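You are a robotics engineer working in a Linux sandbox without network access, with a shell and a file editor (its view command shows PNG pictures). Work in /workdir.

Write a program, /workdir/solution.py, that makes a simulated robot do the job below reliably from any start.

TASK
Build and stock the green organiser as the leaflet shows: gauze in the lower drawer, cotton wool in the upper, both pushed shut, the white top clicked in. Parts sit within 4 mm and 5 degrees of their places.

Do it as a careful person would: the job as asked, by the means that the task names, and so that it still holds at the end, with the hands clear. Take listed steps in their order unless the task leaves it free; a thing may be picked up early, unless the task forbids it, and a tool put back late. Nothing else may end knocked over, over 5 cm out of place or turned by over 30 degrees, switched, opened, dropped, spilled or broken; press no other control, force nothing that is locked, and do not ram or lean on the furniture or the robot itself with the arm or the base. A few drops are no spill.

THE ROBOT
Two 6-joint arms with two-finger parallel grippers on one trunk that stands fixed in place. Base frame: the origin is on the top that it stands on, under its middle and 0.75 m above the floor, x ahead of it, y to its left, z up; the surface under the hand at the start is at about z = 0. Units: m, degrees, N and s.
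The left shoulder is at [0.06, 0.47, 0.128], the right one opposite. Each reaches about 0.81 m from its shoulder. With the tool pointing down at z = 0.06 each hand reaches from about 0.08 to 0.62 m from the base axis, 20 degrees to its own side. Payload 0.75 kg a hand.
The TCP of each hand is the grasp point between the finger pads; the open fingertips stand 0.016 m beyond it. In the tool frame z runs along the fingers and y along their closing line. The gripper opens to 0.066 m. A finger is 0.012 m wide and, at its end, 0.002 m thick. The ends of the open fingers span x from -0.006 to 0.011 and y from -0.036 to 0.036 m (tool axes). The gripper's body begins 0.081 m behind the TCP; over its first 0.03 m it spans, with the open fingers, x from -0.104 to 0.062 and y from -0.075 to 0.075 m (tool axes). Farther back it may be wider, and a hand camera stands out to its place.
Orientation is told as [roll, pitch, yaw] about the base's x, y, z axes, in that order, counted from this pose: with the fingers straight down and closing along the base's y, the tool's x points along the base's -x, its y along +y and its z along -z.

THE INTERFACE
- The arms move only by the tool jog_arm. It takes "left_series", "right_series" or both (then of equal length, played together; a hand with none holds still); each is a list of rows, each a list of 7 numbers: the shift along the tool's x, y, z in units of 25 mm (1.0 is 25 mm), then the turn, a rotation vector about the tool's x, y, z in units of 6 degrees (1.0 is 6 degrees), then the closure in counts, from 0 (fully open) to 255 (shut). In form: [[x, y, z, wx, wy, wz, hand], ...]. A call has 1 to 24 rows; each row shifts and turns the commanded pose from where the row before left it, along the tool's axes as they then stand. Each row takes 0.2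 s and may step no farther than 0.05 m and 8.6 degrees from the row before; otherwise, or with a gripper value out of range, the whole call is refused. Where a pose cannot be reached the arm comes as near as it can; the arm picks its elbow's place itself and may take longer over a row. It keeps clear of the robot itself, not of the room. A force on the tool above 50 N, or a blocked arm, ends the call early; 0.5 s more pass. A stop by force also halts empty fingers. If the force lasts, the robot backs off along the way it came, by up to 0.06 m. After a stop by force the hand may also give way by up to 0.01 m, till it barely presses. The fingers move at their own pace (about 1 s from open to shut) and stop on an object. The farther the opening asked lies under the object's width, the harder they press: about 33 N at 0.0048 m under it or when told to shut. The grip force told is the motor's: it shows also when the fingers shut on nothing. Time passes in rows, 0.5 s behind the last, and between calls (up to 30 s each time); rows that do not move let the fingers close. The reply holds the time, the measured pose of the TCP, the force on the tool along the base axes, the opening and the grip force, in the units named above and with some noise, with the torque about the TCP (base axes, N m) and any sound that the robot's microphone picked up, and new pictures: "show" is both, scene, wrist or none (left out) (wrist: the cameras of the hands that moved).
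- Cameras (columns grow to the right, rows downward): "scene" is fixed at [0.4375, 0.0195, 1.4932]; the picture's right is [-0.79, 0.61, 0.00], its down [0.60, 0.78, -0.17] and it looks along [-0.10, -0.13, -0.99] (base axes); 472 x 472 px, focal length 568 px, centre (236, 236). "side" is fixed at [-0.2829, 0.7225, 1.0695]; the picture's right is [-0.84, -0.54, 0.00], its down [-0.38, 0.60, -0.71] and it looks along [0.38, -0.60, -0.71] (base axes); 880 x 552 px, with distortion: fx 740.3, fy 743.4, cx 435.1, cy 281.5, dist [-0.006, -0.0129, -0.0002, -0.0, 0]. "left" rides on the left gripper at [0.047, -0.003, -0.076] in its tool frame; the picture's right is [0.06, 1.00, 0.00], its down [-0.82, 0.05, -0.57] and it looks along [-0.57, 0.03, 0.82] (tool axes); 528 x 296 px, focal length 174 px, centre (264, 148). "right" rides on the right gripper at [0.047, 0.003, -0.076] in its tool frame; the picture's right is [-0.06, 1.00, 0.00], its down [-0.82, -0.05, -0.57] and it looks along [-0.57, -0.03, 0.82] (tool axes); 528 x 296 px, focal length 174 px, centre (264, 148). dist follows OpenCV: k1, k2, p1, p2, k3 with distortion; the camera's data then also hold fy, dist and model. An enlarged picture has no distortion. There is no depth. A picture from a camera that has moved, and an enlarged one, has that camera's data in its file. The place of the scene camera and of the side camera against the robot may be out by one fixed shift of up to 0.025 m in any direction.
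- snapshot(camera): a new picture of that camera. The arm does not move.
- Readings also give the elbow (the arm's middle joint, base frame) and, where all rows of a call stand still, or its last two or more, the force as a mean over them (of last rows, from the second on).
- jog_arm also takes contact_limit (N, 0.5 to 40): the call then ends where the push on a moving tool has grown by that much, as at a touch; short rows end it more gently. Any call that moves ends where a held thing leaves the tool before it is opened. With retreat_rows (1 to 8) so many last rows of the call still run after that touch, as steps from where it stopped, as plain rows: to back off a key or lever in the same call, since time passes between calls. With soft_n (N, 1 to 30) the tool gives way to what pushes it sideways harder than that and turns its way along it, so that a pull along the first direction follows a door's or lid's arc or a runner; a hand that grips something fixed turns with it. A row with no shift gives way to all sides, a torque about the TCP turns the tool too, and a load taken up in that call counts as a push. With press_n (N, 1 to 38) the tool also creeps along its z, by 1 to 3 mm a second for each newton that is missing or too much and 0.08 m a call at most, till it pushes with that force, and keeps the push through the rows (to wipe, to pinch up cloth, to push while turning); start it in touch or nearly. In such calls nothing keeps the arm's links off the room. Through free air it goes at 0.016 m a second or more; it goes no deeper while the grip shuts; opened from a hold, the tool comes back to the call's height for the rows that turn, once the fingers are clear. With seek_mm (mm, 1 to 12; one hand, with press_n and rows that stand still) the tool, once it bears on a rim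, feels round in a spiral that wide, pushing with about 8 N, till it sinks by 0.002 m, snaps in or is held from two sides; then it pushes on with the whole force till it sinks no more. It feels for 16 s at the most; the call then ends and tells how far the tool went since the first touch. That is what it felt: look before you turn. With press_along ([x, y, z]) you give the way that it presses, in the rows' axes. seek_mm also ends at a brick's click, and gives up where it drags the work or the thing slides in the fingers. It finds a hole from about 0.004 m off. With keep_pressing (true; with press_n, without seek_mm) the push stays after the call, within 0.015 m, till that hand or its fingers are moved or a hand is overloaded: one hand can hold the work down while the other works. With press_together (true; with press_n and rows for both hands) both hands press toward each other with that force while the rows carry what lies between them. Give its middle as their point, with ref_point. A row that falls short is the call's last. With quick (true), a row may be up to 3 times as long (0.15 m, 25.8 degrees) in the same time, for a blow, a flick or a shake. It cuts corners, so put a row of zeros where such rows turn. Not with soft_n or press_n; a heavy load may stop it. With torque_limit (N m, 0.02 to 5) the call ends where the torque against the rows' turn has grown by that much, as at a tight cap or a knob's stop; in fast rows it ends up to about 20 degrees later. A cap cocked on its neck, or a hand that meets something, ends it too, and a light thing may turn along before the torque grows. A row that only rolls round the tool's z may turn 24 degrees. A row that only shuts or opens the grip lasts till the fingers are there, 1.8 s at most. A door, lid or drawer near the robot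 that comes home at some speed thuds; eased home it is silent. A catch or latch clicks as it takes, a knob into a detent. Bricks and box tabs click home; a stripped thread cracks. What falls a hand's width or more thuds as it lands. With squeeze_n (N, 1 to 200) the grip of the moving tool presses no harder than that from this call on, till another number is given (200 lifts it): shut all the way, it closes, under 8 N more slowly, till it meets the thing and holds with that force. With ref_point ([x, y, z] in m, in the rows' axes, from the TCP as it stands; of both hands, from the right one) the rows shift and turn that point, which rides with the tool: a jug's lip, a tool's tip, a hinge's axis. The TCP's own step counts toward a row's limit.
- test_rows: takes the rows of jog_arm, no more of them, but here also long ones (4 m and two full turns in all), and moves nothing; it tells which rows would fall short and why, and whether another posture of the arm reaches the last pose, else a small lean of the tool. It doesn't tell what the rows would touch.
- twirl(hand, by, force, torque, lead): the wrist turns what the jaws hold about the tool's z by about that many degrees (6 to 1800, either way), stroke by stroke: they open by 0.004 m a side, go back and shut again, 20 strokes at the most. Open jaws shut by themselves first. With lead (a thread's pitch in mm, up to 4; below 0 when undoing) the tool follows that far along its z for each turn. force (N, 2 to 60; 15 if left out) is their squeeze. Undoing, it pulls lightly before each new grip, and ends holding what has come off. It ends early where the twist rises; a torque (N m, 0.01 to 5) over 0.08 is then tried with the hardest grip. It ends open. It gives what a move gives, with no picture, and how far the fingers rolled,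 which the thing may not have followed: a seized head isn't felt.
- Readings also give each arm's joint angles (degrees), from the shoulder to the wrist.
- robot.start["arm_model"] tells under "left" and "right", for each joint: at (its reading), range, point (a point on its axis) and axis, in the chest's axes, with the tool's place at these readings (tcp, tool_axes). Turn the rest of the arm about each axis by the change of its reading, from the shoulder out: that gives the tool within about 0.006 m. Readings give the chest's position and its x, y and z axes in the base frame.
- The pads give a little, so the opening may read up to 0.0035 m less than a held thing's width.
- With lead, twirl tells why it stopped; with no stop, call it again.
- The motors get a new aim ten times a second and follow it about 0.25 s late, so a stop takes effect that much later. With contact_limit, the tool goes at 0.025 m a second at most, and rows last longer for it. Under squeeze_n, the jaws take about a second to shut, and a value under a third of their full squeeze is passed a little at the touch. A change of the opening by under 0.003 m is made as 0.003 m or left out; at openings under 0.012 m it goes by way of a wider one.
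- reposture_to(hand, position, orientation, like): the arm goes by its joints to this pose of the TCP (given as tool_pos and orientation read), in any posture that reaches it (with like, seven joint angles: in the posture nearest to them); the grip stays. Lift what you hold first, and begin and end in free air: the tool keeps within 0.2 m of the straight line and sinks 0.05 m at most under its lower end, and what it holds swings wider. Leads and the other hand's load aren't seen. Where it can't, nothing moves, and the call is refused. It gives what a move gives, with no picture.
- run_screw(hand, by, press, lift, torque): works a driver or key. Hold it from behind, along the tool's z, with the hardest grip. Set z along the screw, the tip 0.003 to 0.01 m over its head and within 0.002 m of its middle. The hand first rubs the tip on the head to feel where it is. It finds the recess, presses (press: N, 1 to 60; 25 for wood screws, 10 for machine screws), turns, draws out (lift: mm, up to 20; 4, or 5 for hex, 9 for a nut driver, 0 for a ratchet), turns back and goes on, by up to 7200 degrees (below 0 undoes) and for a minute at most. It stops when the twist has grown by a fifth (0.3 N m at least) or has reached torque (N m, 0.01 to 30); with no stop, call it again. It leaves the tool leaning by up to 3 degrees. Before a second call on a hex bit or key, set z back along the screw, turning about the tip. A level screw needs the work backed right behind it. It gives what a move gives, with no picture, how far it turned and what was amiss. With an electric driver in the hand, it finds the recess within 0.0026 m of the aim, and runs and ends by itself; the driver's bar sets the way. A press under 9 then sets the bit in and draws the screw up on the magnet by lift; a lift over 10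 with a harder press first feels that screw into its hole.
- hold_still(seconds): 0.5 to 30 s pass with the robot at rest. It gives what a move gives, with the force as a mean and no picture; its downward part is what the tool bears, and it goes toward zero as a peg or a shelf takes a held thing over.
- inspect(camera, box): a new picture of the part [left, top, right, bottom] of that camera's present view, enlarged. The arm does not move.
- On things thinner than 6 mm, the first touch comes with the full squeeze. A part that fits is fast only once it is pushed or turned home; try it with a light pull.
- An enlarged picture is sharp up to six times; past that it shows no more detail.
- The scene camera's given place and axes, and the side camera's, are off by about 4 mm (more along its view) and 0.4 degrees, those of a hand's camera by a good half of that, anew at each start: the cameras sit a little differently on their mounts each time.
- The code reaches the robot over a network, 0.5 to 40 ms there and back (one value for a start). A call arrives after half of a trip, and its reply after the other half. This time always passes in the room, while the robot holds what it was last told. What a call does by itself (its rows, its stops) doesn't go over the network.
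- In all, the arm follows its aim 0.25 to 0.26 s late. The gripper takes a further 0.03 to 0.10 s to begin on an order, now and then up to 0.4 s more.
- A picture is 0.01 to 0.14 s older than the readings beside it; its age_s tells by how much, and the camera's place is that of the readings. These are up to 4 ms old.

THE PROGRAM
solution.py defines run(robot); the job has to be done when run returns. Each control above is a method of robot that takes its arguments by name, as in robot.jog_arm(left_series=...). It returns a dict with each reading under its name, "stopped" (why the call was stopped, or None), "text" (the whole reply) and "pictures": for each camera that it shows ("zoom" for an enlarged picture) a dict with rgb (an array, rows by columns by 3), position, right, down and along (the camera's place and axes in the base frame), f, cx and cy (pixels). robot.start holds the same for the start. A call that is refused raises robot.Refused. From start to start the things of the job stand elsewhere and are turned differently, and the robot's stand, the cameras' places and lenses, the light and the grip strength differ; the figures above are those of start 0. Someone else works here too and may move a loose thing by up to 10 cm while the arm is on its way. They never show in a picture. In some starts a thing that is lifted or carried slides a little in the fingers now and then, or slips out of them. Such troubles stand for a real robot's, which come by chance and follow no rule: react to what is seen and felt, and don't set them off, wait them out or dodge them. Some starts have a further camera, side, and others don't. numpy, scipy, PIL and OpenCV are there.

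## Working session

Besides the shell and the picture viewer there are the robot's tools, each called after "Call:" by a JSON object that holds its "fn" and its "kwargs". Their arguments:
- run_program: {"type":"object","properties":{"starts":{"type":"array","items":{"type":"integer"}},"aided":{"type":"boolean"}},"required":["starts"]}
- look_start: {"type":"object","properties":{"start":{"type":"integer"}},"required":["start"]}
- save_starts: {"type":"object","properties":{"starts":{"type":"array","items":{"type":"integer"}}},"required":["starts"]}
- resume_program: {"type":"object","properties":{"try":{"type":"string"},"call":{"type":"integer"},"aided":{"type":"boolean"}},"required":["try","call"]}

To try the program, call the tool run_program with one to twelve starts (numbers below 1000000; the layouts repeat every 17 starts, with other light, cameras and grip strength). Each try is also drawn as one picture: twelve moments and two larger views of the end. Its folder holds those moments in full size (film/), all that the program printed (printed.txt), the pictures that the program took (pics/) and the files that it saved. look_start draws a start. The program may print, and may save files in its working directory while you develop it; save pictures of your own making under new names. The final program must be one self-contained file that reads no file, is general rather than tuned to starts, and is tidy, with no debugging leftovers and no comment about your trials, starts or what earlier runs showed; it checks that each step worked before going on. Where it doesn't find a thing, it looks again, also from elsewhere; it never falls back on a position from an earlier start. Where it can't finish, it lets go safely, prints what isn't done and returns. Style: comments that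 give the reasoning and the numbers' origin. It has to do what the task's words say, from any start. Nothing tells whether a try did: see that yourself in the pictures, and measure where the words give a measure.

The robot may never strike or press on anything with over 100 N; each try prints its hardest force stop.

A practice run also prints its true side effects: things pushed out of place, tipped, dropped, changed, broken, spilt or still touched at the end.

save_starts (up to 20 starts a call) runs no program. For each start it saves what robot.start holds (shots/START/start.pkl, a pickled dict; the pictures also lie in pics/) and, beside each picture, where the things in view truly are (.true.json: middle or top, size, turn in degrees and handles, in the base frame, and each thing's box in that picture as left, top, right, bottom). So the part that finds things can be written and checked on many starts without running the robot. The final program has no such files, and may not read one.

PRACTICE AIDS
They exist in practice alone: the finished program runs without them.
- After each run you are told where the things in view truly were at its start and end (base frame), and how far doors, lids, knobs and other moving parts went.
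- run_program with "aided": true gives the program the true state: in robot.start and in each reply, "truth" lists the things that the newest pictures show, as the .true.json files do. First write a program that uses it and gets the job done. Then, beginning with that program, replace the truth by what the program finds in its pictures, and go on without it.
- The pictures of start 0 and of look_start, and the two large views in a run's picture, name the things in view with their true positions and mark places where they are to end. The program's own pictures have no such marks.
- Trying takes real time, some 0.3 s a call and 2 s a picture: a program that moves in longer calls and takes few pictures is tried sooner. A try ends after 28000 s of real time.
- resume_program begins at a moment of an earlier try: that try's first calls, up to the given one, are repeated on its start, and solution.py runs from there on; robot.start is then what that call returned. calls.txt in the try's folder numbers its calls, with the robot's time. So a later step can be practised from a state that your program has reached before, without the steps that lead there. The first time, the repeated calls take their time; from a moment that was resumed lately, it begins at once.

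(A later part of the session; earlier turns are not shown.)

```bash
cd /workdir && cat src/g_arm.py src/h_bench.py
```

```text
# --------------------------------------------------------------------------------------
# Moving an arm. Postures and poses are the true ones, that is, the readings plus the joints' offsets.
# --------------------------------------------------------------------------------------

ROW_TIME, MAX_ROWS = 0.2, 23   # a call's 24th row is kept for settling
ROW_UNITS = np.repeat([25 * MM, 6 * DEG], 3)
FULL_OPENING = 66 * MM
EMPTY = 0.7 * MM         # the thinnest wall reads more than twice this in the grip
FRICTION = np.array([0.12, 0.62, 0.45, 0.03, 0.2, 0.2]) * DEG   # how far each joint trails its aim
SCATTER = 0.12 * DEG     # a joint sticks and slips, so each of its moves ends about this far off
FREE = 14 * MM           # room kept on the way through open air


@dataclass
class Hand:
    opening: float = FULL_OPENING
    load: Thing = None
    grip: np.ndarray = None       # the load's pose in the tool frame


class Arm:
    def __init__(self, bench, name):
        self.bench, self.name = bench, name
        start = bench.robot.start
        self.chain = Chain(start["arm_model"][name], np.array(start["chest position"]))
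        self.hand, self.closure = Hand(), 0
        self.offsets = np.zeros(6)
        self.take_readings(start)
        self.given_mount = inverse(self.read_tool) @ given_camera(start["pictures"][name])
        self.mount = self.given_mount
        self.berth = 15 * MM      # till the offsets are known
        self.forget_command()

    def take_readings(self, reply):
        roll, pitch, yaw = np.radians(reply[self.name + "_orientation"])
        self.read_tool = pose(reply[self.name + "_tool_pos"], rot(EZ * yaw) @ rot(EY * pitch) @ rot(EX * roll)) @ DOWN
        self.hand.opening = max(reply[self.name + "_gripper_width"], 0.0)
        if self.hand.opening < EMPTY:
            self.hand.load = None
        if self.hand.load:
            self.hand.load.pose = self.tool @ self.hand.grip

    def forget_command(self):
        """At the start and after a stop, the robot's aim is about where the tool is."""
        self.command, self.droop = self.read_tool, np.zeros(6)

    @property
    def joints(self):
        return self.chain.joints(self.read_tool) + self.offsets

    @property
    def tool(self):
        return self.chain.tool(self.joints)

    @property
    def other(self):
        return next(arm for arm in self.bench.arms if arm is not self)

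    def strain(self, q):
        return strain(q - self.offsets)

    # ---- room

    def parts(self, postures, hand):
        upper, fore, tool = self.chain.frames(np.atleast_2d(postures))
        parts = [(UPPER_ARM, upper), (FOREARM, fore), (OUTRIGGER, tool), (PALM, tool), (fingers(round(hand.opening / MM)), tool)]
        return parts + ([(hand.load.solids, tool @ hand.grip)] if hand.load else [])

    def bodies(self, postures=None, hand=None, berth=0.0):
        parts = self.parts(self.joints if postures is None else postures, hand or Hand(self.hand.opening))
        return [Body(solids, T, berth + self.berth) for solids, poses in parts for T in poses]

    def obstacles(self):
        return self.bench.bodies() + self.other.bodies(berth=6 * MM)

    def clearance(self, postures, hand, obstacles, enough=FREE):
        """For each posture, the least room around the arm and its load, up to `enough`."""
        parts = self.parts(postures, hand)
        least = FOREARM.gaps(OUTRIGGER, inverse(parts[1][1]) @ parts[2][1], 1 * MM) + enough - 1 * MM
        for body in obstacles:
            if body is not hand.load:
                back, berth = inverse(body.pose), body.berth + self.berth
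                for solids, poses in parts[1:] if body.solids is PEDESTAL else parts:
                    least = np.minimum(least, body.solids.gaps(solids, back @ poses, enough + berth) - berth)
        return least

    def is_free(self, postures, obstacles, hand=None):
        return self.clearance(postures, hand or self.hand, obstacles) > FREE - 0.1 * MM

    # ---- rows

    def jog(self, rows, **options):
        reply = self.bench.call("jog_arm", **{self.name + "_series": rows}, **options)
        if reply["stopped"] or "press_n" in options:
            self.forget_command()
        return reply

    def follow(self, postures, in_air=True):
        """One row for each posture and one to settle. Each joint's aim leads it by its friction and droop."""
        here, side, rows = self.joints, np.zeros(6), []
        trust = np.where(np.abs(postures[-1] - here) > 4 * DEG, 0.7, 0.3)
        for q in (*postures, postures[-1]):
            moves = np.abs(q - here) > 0.04 * DEG
            here, side = np.where(moves, q, here), np.where(moves, np.sign(q - here), side)
            aim = self.chain.tool(here - self.offsets + self.droop + side * FRICTION)
            rows.append([*map(float, numbers(inverse(self.command) @ aim) / ROW_UNITS), self.closure])
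            self.command = aim
        stopped = self.jog(rows)["stopped"]
        if stopped:
            raise Setback(f"the {self.name} arm was stopped ({stopped})")
        if in_air:
            self.droop += trust * np.abs(side) * np.clip(here - self.joints, -1.5 * DEG, 1.5 * DEG)

    def swing(self, goal):
        """Straight through joint space, easing in and out."""
        start = self.joints
        tools = self.chain.tool(np.linspace(start, goal, 11))
        pace = np.max([np.divide(gap(a, b), (34 * MM, 6 * DEG)) for a, b in zip(tools, tools[1:])]) * 10
        calls = math.ceil(pace / (MAX_ROWS - 3) + 1e-9)
        for end in np.linspace(start, goal, calls + 1)[1:]:
            rows = np.arange(math.ceil(pace / calls) + 2)
            speed = np.minimum(np.minimum(rows + 1, rows[::-1] + 1), 3)
            self.follow(self.joints + np.outer(np.cumsum(speed) / speed.sum(), end - self.joints))

    def line(self, start, goal, step, turn_step=4 * DEG):
        distance, angle = gap(start, goal)
        count = max(1, math.ceil(max(distance / step, angle / turn_step)))
        return self.chain.joints(np.array([between(start, goal, (k + 1) / count) for k in range(count)]))

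    def glide(self, *goals, speed=0.06, in_air=True):
        """The tool goes along straight lines."""
        postures = np.vstack([self.line(a, b, speed * ROW_TIME) for a, b in zip((self.tool, *goals), goals)])
        for part in np.array_split(postures, math.ceil(len(postures) / MAX_ROWS)):
            self.follow(part, in_air)

    def steer(self, goal, points, gauge):
        """Corrects till the points (tool frame) are where the goal has them, by as few joints as will do.
        The gauge is a matrix that turns a miss into parts of what is allowed."""
        def misses(q):
            return ((apply(goal, points) - apply(self.chain.tool(q), points)) @ gauge).ravel()

        for _ in range(5):
            here, miss = self.joints, misses(self.joints)
            if np.abs(miss).max() < 1:
                return
            if sweep(here, self.chain.joints(goal)) > 12 * MM:
                self.glide(goal)
                continue
            rates = np.transpose([(miss - misses(here + 1e-4 * axis)) / 1e-4 for axis in np.eye(6)])
            choices = []
            for used in itertools.product((1, 0), repeat=6):
                change = np.linalg.lstsq(rates * used, miss, rcond=1e-3)[0]
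                choices.append((norm(miss - rates @ change) ** 2 + norm(rates * used * SCATTER) ** 2, change))
            change = min(choices, key=lambda choice: choice[0])[1]
            if not change.any():
                return
            self.follow([here + change])

    @contextmanager
    def venture(self):
        """Whatever is done within, a setback brings the tool straight back to where it is now."""
        start = self.tool
        try:
            yield
        except Setback:
            self.glide(start, speed=0.03, in_air=False)
            raise

    def set_opening(self, opening, **options):
        closure = round(255 * (1 - min(opening / FULL_OPENING, 1)))
        if closure != self.closure:
            self.closure = closure
            self.jog([[0.0] * 6 + [closure]], **options)

    # ---- routes

    def stations(self, count):
        """Random easy postures with the hand above the clutter."""
        random = self.bench.random
        places = random.uniform((-0.1, -0.5, CLUTTER + 0.04), (0.5, 0.75, 0.38), (count, 3))
        q = self.chain.joints(np.array([pose(p, rot(np.r_[random.normal(0, 0.35, 2), 0]) @ rot(EZ * random.uniform(-4, 4))) @ DOWN
                                        for p in places]))
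        return q[self.strain(q) < 1]

    def route(self, goal):
        """Postures to swing through; if it can, it leads over the clutter, which may have been moved."""
        start, obstacles, random = self.joints, self.obstacles(), self.bench.random
        ends = list(zip((start, goal), self.clearance([start, goal], self.hand, obstacles)))

        def roomy(q):   # near a tight end, less room will do
            need = np.min([room - 1.5 * MM + 0.06 * sweep(q, end) for end, room in ends], 0).clip(max=FREE - 0.1 * MM)
            return self.clearance(q, self.hand, obstacles) >= need

        def passes(a, b):
            q = np.linspace(a, b, 3 + int(sweep(a, b) / (12 * MM)))
            return all(roomy(q[k::3]).all() for k in range(3))

        def raised(q):
            lowest = min(apply(poses[0], solids.corners)[:, 2].min() for solids, poses in self.parts(q, self.hand)[2:])
            for rise in np.arange(self.bench.table + CLUTTER + FREE - lowest, 10 * MM, -30 * MM):
                higher = self.chain.joints(shift(z=rise) @ self.chain.tool(q))
                if self.strain(higher) < np.inf and passes(q, higher):
                    return [q, higher]
            return [q]

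        if sweep(start, goal) < 0.1 and passes(start, goal):
            return [goal]
        out, home = raised(start), raised(goal)
        if passes(out[-1], home[-1]):
            return out[1:] + home[::-1]

        # Two trees of routes grow from the ends, till one station is reached from both.
        trees = [[out, out[:1]], [home, home[:1]]]
        for _ in range(4):
            tips = np.array([routes[k][-1] for routes in trees for k in random.integers(len(routes), size=60)])
            nudges = np.array([pose(step) for step in random.normal(0, 0.06, (len(tips), 3))])
            stations = np.vstack([self.stations(300), self.chain.joints(nudges @ self.chain.tool(tips)),
                                  random.normal(np.vstack([tips, np.linspace(out[-1], home[-1], 80)]), 14 * DEG)])
            stations = stations[self.strain(stations) < np.inf]
            for station in sorted(stations[roomy(stations)], key=lambda q: sweep(q, out[-1]) + sweep(q, home[-1])):
                reached = []
                for routes in trees:
                    nearest = sorted(routes, key=lambda route: sweep(route[-1], station) + 0.03 * len(route))[:2]
                    longer = list(itertools.islice((route + [station] for route in nearest if passes(route[-1], station)), 1))
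                    routes += longer
                    reached += longer
                if len(reached) == 2:
                    rest, short = reached[0][1:] + reached[1][-2::-1], [start]
                    while rest:
                        k = next((k for k in range(len(rest) - 1, 0, -1) if passes(short[-1], rest[k])), 0)
                        short, rest = short + [rest[k]], rest[k + 1:]
                    return short[1:]
        raise Setback(f"no free way for the {self.name} arm")

    def travel(self, goal):
        if sweep(goal, self.joints) > 2 * MM:
            for q in self.route(goal):
                self.swing(q)

    def travel_to_any(self, postures, reserved=()):
        """Goes to the first of the postures that is free, also of the reserved bodies, and within reach."""
        obstacles = self.obstacles() + list(reserved)
        free = (q for q in postures if self.strain(q) < np.inf and self.is_free(q, obstacles)[0])
        for q in itertools.islice(free, 3):
            try:
                return self.travel(q)
            except Setback:
                continue
        raise Setback(f"no free place for the {self.name} arm")

    def give_way(self, reserved):
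        """Leaves the reserved bodies' space, if it can with 50 mm to spare."""
        if not self.is_free(self.joints, reserved)[0]:
            stations = self.stations(800)
            room = self.clearance(stations, self.hand, reserved, 50 * MM)
            self.travel_to_any(stations[np.argsort(sweep(stations, self.joints) - 10 * room)], reserved)

    def viewpoints(self, target, distances, slants, count=800):
        """Postures that put the target into the upper half of the picture, which the fingers leave clear."""
        random = self.bench.random
        tools = [pose(target) @ turn(EZ, random.uniform(-math.pi, math.pi)) @ turn(EY, random.uniform(*slants) * DEG)
                 @ shift(z=random.uniform(*distances)) @ DOWN @ turn(EZ, random.uniform(-math.pi, math.pi))
                 @ turn(EX, -18 * DEG) @ inverse(self.mount) for _ in range(count)]
        q = self.chain.joints(np.array(tools))
        return q[self.strain(q) < 1]


# --------------------------------------------------------------------------------------
# The robot, its cameras and what it knows of the bench
# --------------------------------------------------------------------------------------

class Bench:
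    def __init__(self, robot):
        self.robot = robot
        self.random = np.random.default_rng(0)
        self.arms = [Arm(self, "left"), Arm(self, "right")]
        self.lenses = {name: View(robot.start["pictures"][name]) for name in ("scene", "left", "right")}
        self.things, self.fixtures, self.boards = [], [], []
        self.unseen = []          # space in which things may stand that are not yet found
        self.fitted = []          # the things that sit in the shell
        self.shell, self.table = None, 0.0

    @property
    def loose(self):
        return [thing for thing in self.things if thing is not self.shell and thing not in self.fitted]

    def move_shell(self, T):
        motion = T @ inverse(self.shell.pose)
        for thing in (self.shell, *self.fitted):
            thing.pose = motion @ thing.pose

    def call(self, control, **arguments):
        reply = getattr(self.robot, control)(**arguments)
        for arm in self.arms:
            arm.take_readings(reply)
        return reply

    def furnish(self, workplace, berth):
        self.fixtures = [Body(TABLE, shift(z=self.table)), Body(MAST, pose(), 5 * MM)]
        self.fixtures += [Body(PEDESTAL, pose(arm.chain.shoulder)) for arm in self.arms]
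        self.fixtures += [Body(solids, workplace, berth) for solids in FURNITURE]

    def bodies(self, but=None):
        return [body for body in self.fixtures + self.boards + self.unseen + self.things if body is not but]

    def screens(self, eye=None):
        """What may hide things from an arm's camera, or else from the scene camera."""
        arms = [arm.bodies(berth=3 * MM) for arm in self.arms if arm is not eye]
        own = [Body(fingers(round(eye.hand.opening / MM)), eye.tool, 1 * MM + eye.berth / 5)] if eye else []
        return self.things + [Body(body.solids, body.pose) for body in self.fixtures[1:]] + sum(arms, own)

    def look(self, eye, points=None, margin=0.0):
        """A view from an arm's camera or the scene camera, enlarged to show the points with a margin."""
        name = eye.name if eye else "scene"
        lens = self.lenses[name].but(camera=eye.tool @ eye.mount) if eye else self.lenses[name]
        low, high = np.zeros(2), lens.size
        if points is not None:
            spread = np.concatenate([points + margin * way for way in np.vstack([np.eye(3), -np.eye(3)])])
            pixels = lens.pixels(spread).clip(0, lens.size)
            span = lens.size * max(1 / 6, *(np.ptp(pixels, axis=0) / lens.size))   # sharp up to six times
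            low = ((pixels.min(0) + pixels.max(0) - span) / 2).clip(0, lens.size - span)
            high = low + span
        picture = self.robot.inspect(camera=name, box=[round(float(v)) for v in (*low, *high)])["pictures"]["zoom"]
        if eye:
            eye.read_tool = given_camera(picture) @ inverse(eye.given_mount)   # finer than the readings
        return View(picture, eye.tool @ eye.mount if eye else lens.camera, self.screens(eye))


def adjust(bench, sightings):
    """Finds the joints' offsets, the cameras' mounts and the shell's pose and size that explain all
    sightings of the shell, each given as (arm, joint readings, camera, fit). Returns their misfits."""
    shell = bench.shell

    def unpack(x):
        return (shell.pose @ level(*x[:4]), shell.scale * (1 + x[4]),
                {arm: (v[:6], arm.given_mount @ small(v[6:])) for arm, v in zip(bench.arms, x[5:].reshape(2, 12))})

    # Beyond the fit's own doubt, the arms' bending is left unexplained, most of it up and down.
    weights = [inverse(np.linalg.cholesky((fit.covariance + doubt((0.5, 0.5, 1.2), 0.12))[:6, :6])) for *_, fit in sightings]
    spread = np.r_[0.05, 0.05, 0.05, 0.2, 0.03, np.tile(np.repeat([2 * DEG, 2 * DEG, 3 * MM, 0.4 * DEG], 3), 2)]

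    def residuals(x):
        T, scale, arms = unpack(x)
        rows = []
        for (arm, readings, camera, fit), weight in zip(sightings, weights):
            offsets, mount = arms[arm]
            seen = scaled(inverse(camera) @ fit.pose, scale / fit.scale)   # one picture cannot tell size from distance
            rows.append(weight @ numbers(inverse(arm.chain.tool(readings + offsets) @ mount @ seen) @ T))
        return np.concatenate(rows + [x / spread])

    result = least_squares(residuals, np.zeros(len(spread)), x_scale=spread, loss="soft_l1", f_scale=3.0)
    T, scale, arms = unpack(result.x)
    shell.__init__(shell.name, shell.shape, T, scale)
    bench.table = T[2, 3]
    for arm, (offsets, mount) in arms.items():
        arm.offsets, arm.mount = offsets, mount
    return np.abs(result.fun[:6 * len(sightings)]).reshape(-1, 6).max(1)


def calibrate(bench):
    """Each arm looks at the shell from postures that differ as much as they can."""
    shell, sightings = bench.shell, []
    bench.unseen = [Body(ANYWHERE, shift(z=bench.table - FREE))]
    for arm in bench.arms:
        postures = arm.viewpoints(shell.centre, (0.2, 0.32), (0, 42))
        postures = postures[arm.is_free(postures, bench.bodies())]
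        chosen = [min(postures, key=lambda q: sweep(q, arm.joints))]
        while len(chosen) < 7:
            chosen.append(max(postures, key=lambda q: min(norm((q - c) / postures.std(0)) for c in chosen)))
        arm.other.give_way(arm.bodies(chosen, berth=6 * MM))
        while chosen:
            chosen.sort(key=lambda q: -sweep(q, arm.joints))
            arm.travel(chosen.pop())
            known = sum(sighting[0] is arm for sighting in sightings)
            view = bench.look(arm, shell.corners, 10 * MM if known > 1 else 40 * MM)
            fit = locate(view, shell, doubt(20, 5), 60, shell.yawed(5, 5), (0.92, 0.96, 1, 1.04, 1.08))
            if fit.match > 0.45:
                sightings.append((arm, arm.joints - arm.offsets, view.camera, fit))
                adjust(bench, sightings)
        arm.berth = 0.0
    return sightings
```

```bash
cd /workdir && cat src/i_watch.py src/m_jobs.py
```

```text
# --------------------------------------------------------------------------------------
# Looking closely
# --------------------------------------------------------------------------------------

def vantage(arm, things, points, gauge, slants, screens, reserved=()):
    """Brings an arm's camera to where the things' edges tell most about the places of the points."""
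    lens, obstacles = arm.bench.lenses[arm.name], arm.bench.bodies() + list(reserved)
    postures = [arm.joints]
    for distances, angles in (((0.19, 0.3), slants), ((0.22, 0.42), slants), ((0.2, 0.42), (10, 70))):
        if len(postures) < 30:
            more = arm.viewpoints(points.mean(0), distances, angles, 1500)[:250]
            postures += list(more[arm.is_free(more, obstacles, Hand())][:50])

    def cost(q):
        tool = arm.chain.tool(q)
        view = lens.but(camera=tool @ arm.mount, screens=[*screens, *things, Body(fingers(66), tool, 3 * MM)])
        variance = 0.0
        for thing in things:
            seen = view.without(thing).edges(thing.shape, thing.pose, thing.scale)
            weight, motion = edge_motion(view, thing.shape, thing.pose, thing.scale, *seen)
            covariance = inverse((motion.T * weight) @ motion * 4 + inverse(doubt(5, 3, 0.003)))[:6, :6]
            for point in points:
                rates = gauge.T @ adjoint(pose(-point) @ thing.pose)[:3]
                variance += np.trace(rates @ covariance @ rates.T)
        return math.log(variance) / 2 + 0.3 * arm.strain(q) + 0.4 * math.sqrt(sweep(q, arm.joints))

    postures = sorted(postures, key=cost)[:10]
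    if not reserved:
        arm.other.give_way(arm.bodies(postures[0], Hand(), 10 * MM))
    arm.travel_to_any(postures, reserved)
    arm.set_opening(FULL_OPENING)


def examine(bench, thing):
    """Finds a thing's exact pose, tilt included, with the nearer free hand's camera. Tells whether it is there."""
    arm = min(bench.arms, key=lambda arm: (bool(arm.hand.load), norm(arm.chain.shoulder - thing.centre)))
    vantage(arm, [thing], thing.corners, np.eye(3), (15, 45), bench.bodies(but=thing))
    view = bench.look(arm, thing.corners, 25 * MM)
    fit = locate(view, thing, doubt((10, 10, 5), (5, 5, 6), about=thing.solids.middle), 50, thing.yawed(6, 6), (0.96, 1, 1.04))
    if fit.match > 0.4:
        thing.pose, thing.berth = fit.pose, 0.0
    return fit.match > 0.4


class Watch:
    """Measures a thing against the shell while an arm puts it in. The other arm's camera sees both from
    the side. Poses are kept as the working arm has them; what the two arms differ by is found as well."""

    def __init__(self, arm, thing, place, postures, points, gauge, slants):
        """The view is chosen for the thing at `place` and the arm in the first of its postures."""
        self.bench, self.arm, self.thing = arm.bench, arm, thing
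        self.site, self.error = pose(apply(place, points).mean(0)), np.eye(4)
        vantage(arm.other, [thing.placed(place), self.bench.shell], apply(place, points), gauge, slants,
                self.bench.bodies(but=thing) + arm.bodies(postures[0]), arm.bodies([arm.joints, *postures], arm.hand, 15 * MM))

    def doubts(self, body):
        """How far off a body is as a rule, how far if it has been pushed or has slid, and variants for that case."""
        arm = self.arm
        if body is self.bench.shell:
            return doubt((3, 3, 2), (0.4, 0.4, 1.2))[:6, :6], doubt((20, 20, 0), (0, 0, 5))[:6, :6], body.yawed(9, 3)
        if body is not arm.hand.load:
            usual = doubt(3, 2, about=body.solids.middle)[:6, :6]
            return usual, 8 * usual, body.yawed(10, 5)
        carry = adjoint(inverse(arm.hand.grip))   # between the pads it can slide and swivel, but hardly anything else
        usual, jump = (carry @ doubt(*spread)[:6, :6] @ carry.T for spread in (((3, 1, 3), (2, 3, 1.5)), ((10, 0, 10), (2, 15, 0))))
        return usual, jump, swivelled(body.pose, arm.tool[:3, 3], arm.tool[:3, 1], range(-25, 26, 5))

    def measure(self, shell_only=False):
        bench, arm, thing, shell = self.bench, self.arm, self.thing, self.bench.shell
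        bodies = [shell] if shell_only else [shell, thing]
        scope = shell.corners if shell_only else np.vstack([thing.corners, shell.centre])
        side, own = bench.look(arm.other, scope, 30 * MM), bench.look(arm, scope, 30 * MM)
        camera, side.camera = side.camera, self.error @ side.camera
        spread = block_diag(self.doubts(shell)[0], self.doubts(thing)[0], doubt(3, 0.8)[:6, :6])

        def attempt(view, body, spread, *search):
            rates = np.hstack([np.eye(6) * (body is shell), np.eye(6) * (body is thing),
                               -adjoint(inverse(body.pose) @ self.site) * (view is side)])
            expected = rates @ spread @ rates.T
            growth = 0.2 * MM / norm(body.solids.high - body.solids.low)   # the model's sizes are that good
            fit = locate(view, body, block_diag(expected, growth ** 2), *search)
            gain = spread @ rates.T @ inverse(expected)
            return fit, gain, spread - gain @ (expected - fit.covariance[:6, :6]) @ gain.T

        for body in bodies:
            seen = False
            for view in sorted((side, own), key=lambda view: -len(view.without(body).edges(body.shape, body.pose, body.scale)[0])):
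                fit, gain, left = attempt(view, body, spread)
                if not seen and fit.match < 0.75:
                    _, jump, variants = self.doubts(body)
                    wider = spread + block_diag(jump * (body is shell), jump * (body is thing), 0 * jump)
                    far = attempt(view, body, wider, 60, variants, (0.95, 1, 1.05))
                    if far[0].support > 1.2 * fit.support:
                        fit, gain, left = far
                if fit.match > 0.42 and fit.support > (12 if seen or body is thing else 60):
                    seen, spread = True, left
                    steps = (gain @ numbers(inverse(body.pose) @ fit.pose)).reshape(3, 6)
                    bench.move_shell(shell.pose @ small(steps[0]))
                    thing.pose = thing.pose @ small(steps[1])
                    self.error = self.site @ small(steps[2]) @ inverse(self.site) @ self.error
                    side.camera = self.error @ camera
            if not seen:
                raise Setback(f"the {body.name} is not where it should be")
        if arm.hand.load and not shell_only:
            arm.hand.grip = inverse(arm.tool) @ thing.pose


# --------------------------------------------------------------------------------------
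# Taking a thing and putting it in its place
# --------------------------------------------------------------------------------------

HALF_TURNS = (np.eye(4), turn(EZ, math.pi))
LIFT = shift(z=26 * MM)          # clears the boards and the rack's pegs
BACK = shift(z=-35 * MM)         # along the tool: takes the fingertips off what they held
SHUT_TIPS = box((-6 * MM, 6 * MM), (-2.4 * MM, 2.4 * MM), (TIP,))
FINGER_POINTS = box((-0.02, 0.02), (-0.02, 0.02), (0,))


def rate(arm, costs, tools, stages, enough=40):
    """Adds to each option's cost the strain and the tightness of its row of tool poses; infinite if it won't do.
    A stage is a slice of the rows, with the hand and the obstacles that it has to clear there.
    The options are tried in the order of their promise, till enough good ones are found."""
    rated = np.full(len(costs), np.inf)
    if not len(costs):
        return rated
    q = arm.chain.joints(np.array(tools))
    promise = costs + arm.strain(q).max(1)
    promise[np.abs(np.diff(q, axis=1)).max((1, 2)) > 60 * DEG] = np.inf
    order = np.argsort(promise)[:np.isfinite(promise).sum()]
    for first in range(0, len(order), 30):
        if np.isfinite(rated).sum() < enough:
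            batch = order[first:first + 30]
            rated[batch] = promise[batch]
            for part, hand, obstacles in stages:
                room = arm.clearance(q[batch, part].reshape(-1, 6), hand, obstacles).reshape(len(batch), -1).min(1)
                rated[batch] += np.where(room < 0.8 * MM, np.inf, 2 * (1 - room / FREE) ** 2)
    return rated


def cheapest(options):
    """The rest of the option whose first item, its cost, is least."""
    cost, *rest = min(options, key=lambda option: option[0], default=[np.inf])
    if cost == np.inf:
        raise Setback("no arm can get there")
    return rest


class Job:
    """Subclasses give the grasps and the ways. A way is a row of the thing's poses in the shell:
    in free air, hovering just before it enters, at the entrance, and on to where it is let go."""

    opening, release = 28 * MM, 16 * MM   # of the fingers, to take the thing and to let it go
    squeeze = 200                         # N; 200 is no limit
    thin = True                           # whether it is held by a thin wall
    turns = HALF_TURNS                    # that leave the thing as it is
    slants = (30, 58)                     # of the watching camera, in degrees from straight down
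    allowed = (0.6, 0.6, 1.5)             # mm along the shell's axes by which the thing may miss before it enters

    def __init__(self, bench, thing):
        self.bench, self.shell, self.thing = bench, bench.shell, thing
        self.arm = self.grasp = self.way = self.watch = self.shell_corners = None

    # ---- planning

    def pinches(self, edge, depth, yaw=0, cost=0.0, tilts=range(-60, 61, 10), leans=(0,)):
        """Costs and tool poses (thing's frame) with the fingertips `depth` beyond a point of its upper edge.
        A tilt keeps the pads flat on the thing; a lean does not."""
        return [(cost + (tilt / 50) ** 2 + (lean / 7) ** 2, self.thing.at(*edge) @ turn(EZ, yaw * DEG) @ turn(EX, lean * DEG)
                 @ turn(EY, tilt * DEG) @ DOWN @ flip @ shift(z=depth - TIP)) for tilt in tilts for lean in leans for flip in HALF_TURNS]

    def settled(self, grasp):
        """A thin wall turns till it lies flat between the pads."""
        closing = grasp[:3, 1]
        return pose(grasp[:3, 3], rot(np.cross(closing, closing.round())) @ grasp[:3, :3]) if self.thin else grasp

    def leading_points(self):
        """The corners of what enters first (thing's frame)."""
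        low, high = self.thing.solids.low, self.thing.solids.high
        return box((low[0], high[0]), (low[1], high[1]), (0, min(high[2], 25 * MM)))

    def taking(self, arm, grasp):
        tool = self.thing.pose @ grasp
        depth = self.shell.corners[:, 2].max() - self.thing.corners[:, 2].min() if self.thing in self.bench.fitted else 0
        return [arm.chain.eased(tool @ BACK), tool, arm.chain.eased(shift(z=max(LIFT[2, 3], depth + 10 * MM)) @ tool)]

    def putting(self, arm, grasp, way):
        above = shift(z=max(0, self.shell.solids.high[2] + 18 * MM - way[0][2, 3])) @ way[0]
        tools = self.shell.pose @ np.array([above, *way]) @ grasp
        return [*map(arm.chain.eased, tools[:2]), *tools[2:], arm.chain.eased(tools[-1] @ BACK)]

    def open_ways(self, obstacles):
        near = [body for body in self.bench.loose + self.bench.boards if body in obstacles]
        return [(cost, np.array(way) @ symmetry) for cost, way in self.ways()
                if not any(meet(body, self.thing.placed(self.shell.pose @ T)) for body in near for T in way) for symmetry in self.turns]

    def options(self, arm, grasps, ways, obstacles):
        pairs = [(cost + more, grasp, way) for cost, grasp in grasps if cost < np.inf for more, way in ways]
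        costs = rate(arm, [pair[0] for pair in pairs], [self.putting(arm, self.settled(grasp), way) for _, grasp, way in pairs],
                     [(slice(None), Hand(self.release), obstacles)], 80)
        return [(cost, arm, *pair[1:]) for cost, pair in zip(costs, pairs)]

    def plan(self, ignored=()):
        """Chooses the arm, the grasp and the way. Returns the bodies that they will fill."""
        bench, thing = self.bench, self.thing
        table, *obstacles = [body for body in bench.bodies(but=thing) if body not in ignored]
        ways = self.open_ways(obstacles)
        # The pads should close along a level line, or they would tip the thing.
        costs, grasps = zip(*[(cost + 10 * (thing.pose @ grasp)[2, 1] ** 2, grasp) for cost, grasp in self.grasps()])
        options = []
        for arm in bench.arms:
            rated = rate(arm, costs, [self.taking(arm, grasp) for grasp in grasps],
                         [(slice(3), Hand(self.opening), obstacles), (slice(2), Hand(self.opening), [table, thing])], 150)
            options += self.options(arm, zip(rated, grasps), ways, [table, *obstacles])
        self.arm, self.grasp, self.way = cheapest(options)
        postures = self.arm.chain.joints(np.array(self.taking(self.arm, self.grasp) + self.putting(self.arm, self.settled(self.grasp), self.way)))
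        return self.arm.bodies(postures, Hand(self.opening)) + [thing.placed(self.shell.pose @ T) for T in self.way]

    def make_room(self):
        """Plans; if need be it first moves what is in the way, or brings the thing to where both arms reach."""
        try:
            self.plan()
        except Setback:
            others = [thing for thing in self.bench.loose if thing is not self.thing and thing.shape in HANDLING]
            try:
                needed = self.plan(ignored=others)
                movers = [thing for thing in others if any(meet(thing, body) for body in needed)]
            except Setback:
                needed, movers = [], [self.thing] * (self.thing.shape in HANDLING)
            for thing in movers:
                SetAside(HANDLING[thing.shape](self.bench, thing), needed).do()
            self.plan()

    # ---- taking

    def sight(self, reach):
        thing = self.thing
        view = self.bench.look(self.arm, thing.corners, 15 * MM)
        fit = locate(view, thing, doubt((4, 4, 2), (1, 1, 2), about=thing.solids.middle), reach)
        if fit.match < 0.35:
            raise Setback(f"the {thing.name} is not where it was")
        thing.pose = fit.pose

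    def take(self):
        arm, thing = self.arm, self.thing
        above = [arm.chain.eased(thing.pose @ self.grasp @ shift(z=-back)) for back in (0.11, 0.085, 0.06, 0.035, 0)]
        above = arm.chain.joints(np.array(above))
        arm.other.give_way(arm.bodies(above, Hand(), 25 * MM))
        free = arm.is_free(above, arm.obstacles(), Hand()) & (arm.strain(above) < np.inf)
        if free[:3].any():
            arm.travel(above[free.argmax()])
            arm.set_opening(FULL_OPENING)
        else:
            arm.set_opening(self.opening)
            arm.travel(above[3])
        self.sight(30)
        arm.set_opening(self.opening)
        arm.glide(self.taking(arm, self.grasp)[0], speed=0.1)
        self.sight(0)
        before, goal, lifted = self.taking(arm, self.grasp)
        arm.steer(before, FINGER_POINTS, goal[:3, :3] / (3 * MM, 1.5 * MM, 5 * MM))
        with arm.venture():
            arm.glide(goal)
            arm.steer(goal, FINGER_POINTS, goal[:3, :3] / (2 * MM, 1 * MM, 1.5 * MM))
            arm.set_opening(0, squeeze_n=self.squeeze)
            if arm.hand.opening < EMPTY:
                raise Setback(f"the fingers shut beside the {thing.name}")
        # The pads centre and square the thing; what the hand missed by in their plane stays.
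        miss = numbers(inverse(goal) @ arm.tool) * (1, 0, 1, 0, 1, 0)
        arm.hand.load, arm.hand.grip = thing, inverse(self.settled(self.grasp) @ small(miss))
        if thing in self.bench.fitted:
            self.bench.fitted.remove(thing)
        arm.glide(lifted @ inverse(goal) @ arm.tool, speed=0.04)

    # ---- putting

    def tool_for(self, place):
        return self.shell.pose @ place @ inverse(self.arm.hand.grip)

    def misses(self, place, points=None):
        """By how much points of the thing (else the leading ones) miss a place, along the shell's axes."""
        points = self.leading_points() if points is None else points
        return apply(inverse(self.shell.pose) @ self.thing.pose, points) - apply(place, points)

    @property
    def gauge(self):
        return self.shell.pose[:3, :3] / self.allowed / MM

    def measure(self, shell_only=False):
        self.watch.measure(shell_only)
        if np.abs(self.shell.corners - self.shell_corners).max() > 18 * MM:
            raise Setback("the shell has moved")

    def bring_over(self):
        """Chooses the way anew for the grip as it is, and takes the thing to above it. Returns the way's postures."""
        arm, obstacles = self.arm, self.bench.bodies(but=self.thing)
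        _, grasp, self.way = cheapest(self.options(arm, [(0, inverse(arm.hand.grip))], self.open_ways(obstacles), obstacles))
        postures = arm.chain.joints(np.array(self.putting(arm, grasp, self.way)))
        arm.other.give_way(arm.bodies(postures, arm.hand, 15 * MM))
        arm.travel(postures[0])
        return postures

    def carry(self):
        postures = self.bring_over()
        self.shell_corners = self.shell.corners
        self.watch = Watch(self.arm, self.thing, self.shell.pose @ self.way[2], [postures[3], *postures],
                           self.leading_points(), self.gauge, self.slants)
        if sweep(*postures[:2]) > 10 * MM:
            self.measure(shell_only=True)
            self.arm.glide(self.arm.chain.eased(self.tool_for(self.way[0])), speed=0.1)
        self.measure()

    def hover(self):
        """Brings the thing to the second pose of its way, as the cameras see it."""
        arm, place = self.arm, self.way[1]
        for _ in range(4):
            far = np.abs(self.misses(place)).max() > 3 * MM
            arm.steer(self.tool_for(place), apply(arm.hand.grip, self.leading_points()), self.gauge / (3 if far else 1))
            if not far:
                return
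            self.measure()

    def enter(self, *steps):
        """Goes through each step's poses and sees whether the thing has followed; if not, starts again."""
        for _ in range(4):
            self.hover()
            before = self.arm.tool
            with self.arm.venture():
                for places in steps:
                    self.arm.glide(*map(self.tool_for, places), speed=0.02, in_air=False)
                    self.measure()
                    if np.abs(self.misses(places[-1])).max() > 3.5 * MM:
                        break
                else:
                    return
            self.arm.glide(before, speed=0.03, in_air=False)
            self.measure()
        raise Setback(f"the {self.thing.name} does not go in")

    def let_go(self):
        arm = self.arm
        arm.hand.load = None
        arm.set_opening(self.release)
        arm.glide(arm.chain.eased(arm.tool @ BACK), in_air=False)

    def leave_at(self, place):
        self.arm.glide(self.tool_for(place), speed=0.04, in_air=False)
        self.let_go()
        self.bench.fitted.append(self.thing)

    def reach_for(self, point, stroke, lean):
        """Brings shut fingertips before a point (mm) of the thing, to push it by a stroke (shell's frame).
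        The fingers had best point along `lean`. Returns the tool's pose at the touch."""
        bench, thing, axes = self.bench, self.thing, self.shell.pose[:3, :3]
        along, options = unit(axes @ stroke), []

        def tools(hand):
            touch = pose((thing.pose @ thing.at(*point))[:3, 3]) @ hand
            return [LIFT @ pose(-15 * MM * along) @ touch, pose(-8 * MM * along) @ touch, touch, pose(axes @ stroke) @ touch]

        costs, hands = [], []
        for tilt, bearing, spin in itertools.product(range(4, 61, 8), range(0, 360, 20), range(0, 360, 45)):
            hand = turn(EZ, bearing * DEG) @ turn(EX, tilt * DEG) @ DOWN @ turn(EZ, spin * DEG)
            tips, aslant = apply(hand, SHUT_TIPS), math.acos(hand[:3, 2] @ unit(axes @ lean))
            if aslant < 45 * DEG and hand[:3, 2] @ along > 0.4:
                costs.append((aslant / (35 * DEG)) ** 2)
                hands.append(pose(-tips[tips @ along > (tips @ along).max() - 1 * MM].mean(0)) @ hand)
        stages = [(slice(4), Hand(0), bench.bodies(but=thing)), (slice(2), Hand(0), [thing])]
        for arm in bench.arms:
            options += zip(rate(arm, costs, [tools(hand) for hand in hands], stages), itertools.repeat(arm), hands)
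        self.arm, hand = arm, _ = cheapest(options)
        postures = arm.chain.joints(np.array(tools(hand)))
        arm.other.give_way(arm.bodies(postures, Hand(0), 10 * MM))
        arm.set_opening(0, squeeze_n=200)
        arm.travel(postures[0])
        self.shell_corners = self.shell.corners
        self.watch = Watch(arm, thing, self.shell.pose @ self.home, [postures[2], *postures], thing.solids.bounds, np.eye(3), self.slants)
        self.measure()
        _, before, touch, _ = tools(hand)
        arm.glide(before)
        arm.steer(before, [TIP * EZ], np.eye(3) / (2 * MM))
        return touch

    # ---- the whole

    @property
    def is_held(self):
        return any(arm.hand.load is self.thing for arm in self.bench.arms)

    def offset(self):
        """How far the thing's corners lie from home at most, along each of the shell's axes (mm)."""
        return min((np.abs(self.misses(self.home @ T, self.thing.solids.bounds)).max(0) for T in self.turns), key=norm) / MM

    def is_home(self):
        return norm(self.offset()) < 3.2   # leaves some of the 4 mm for the cameras' error

    def needs_push(self):
        return False

    def do(self):
        for _ in range(14):
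            try:
                if self.is_held:
                    self.put()
                elif self.is_home():
                    return
                elif self.needs_push():
                    self.push()
                else:
                    self.make_room()
                    self.take()
            except Setback as setback:
                print(f"{self.thing.name}: {setback}")
                roll_call(self.bench)
        raise Setback(f"the {self.thing.name} could not be put in its place")
```

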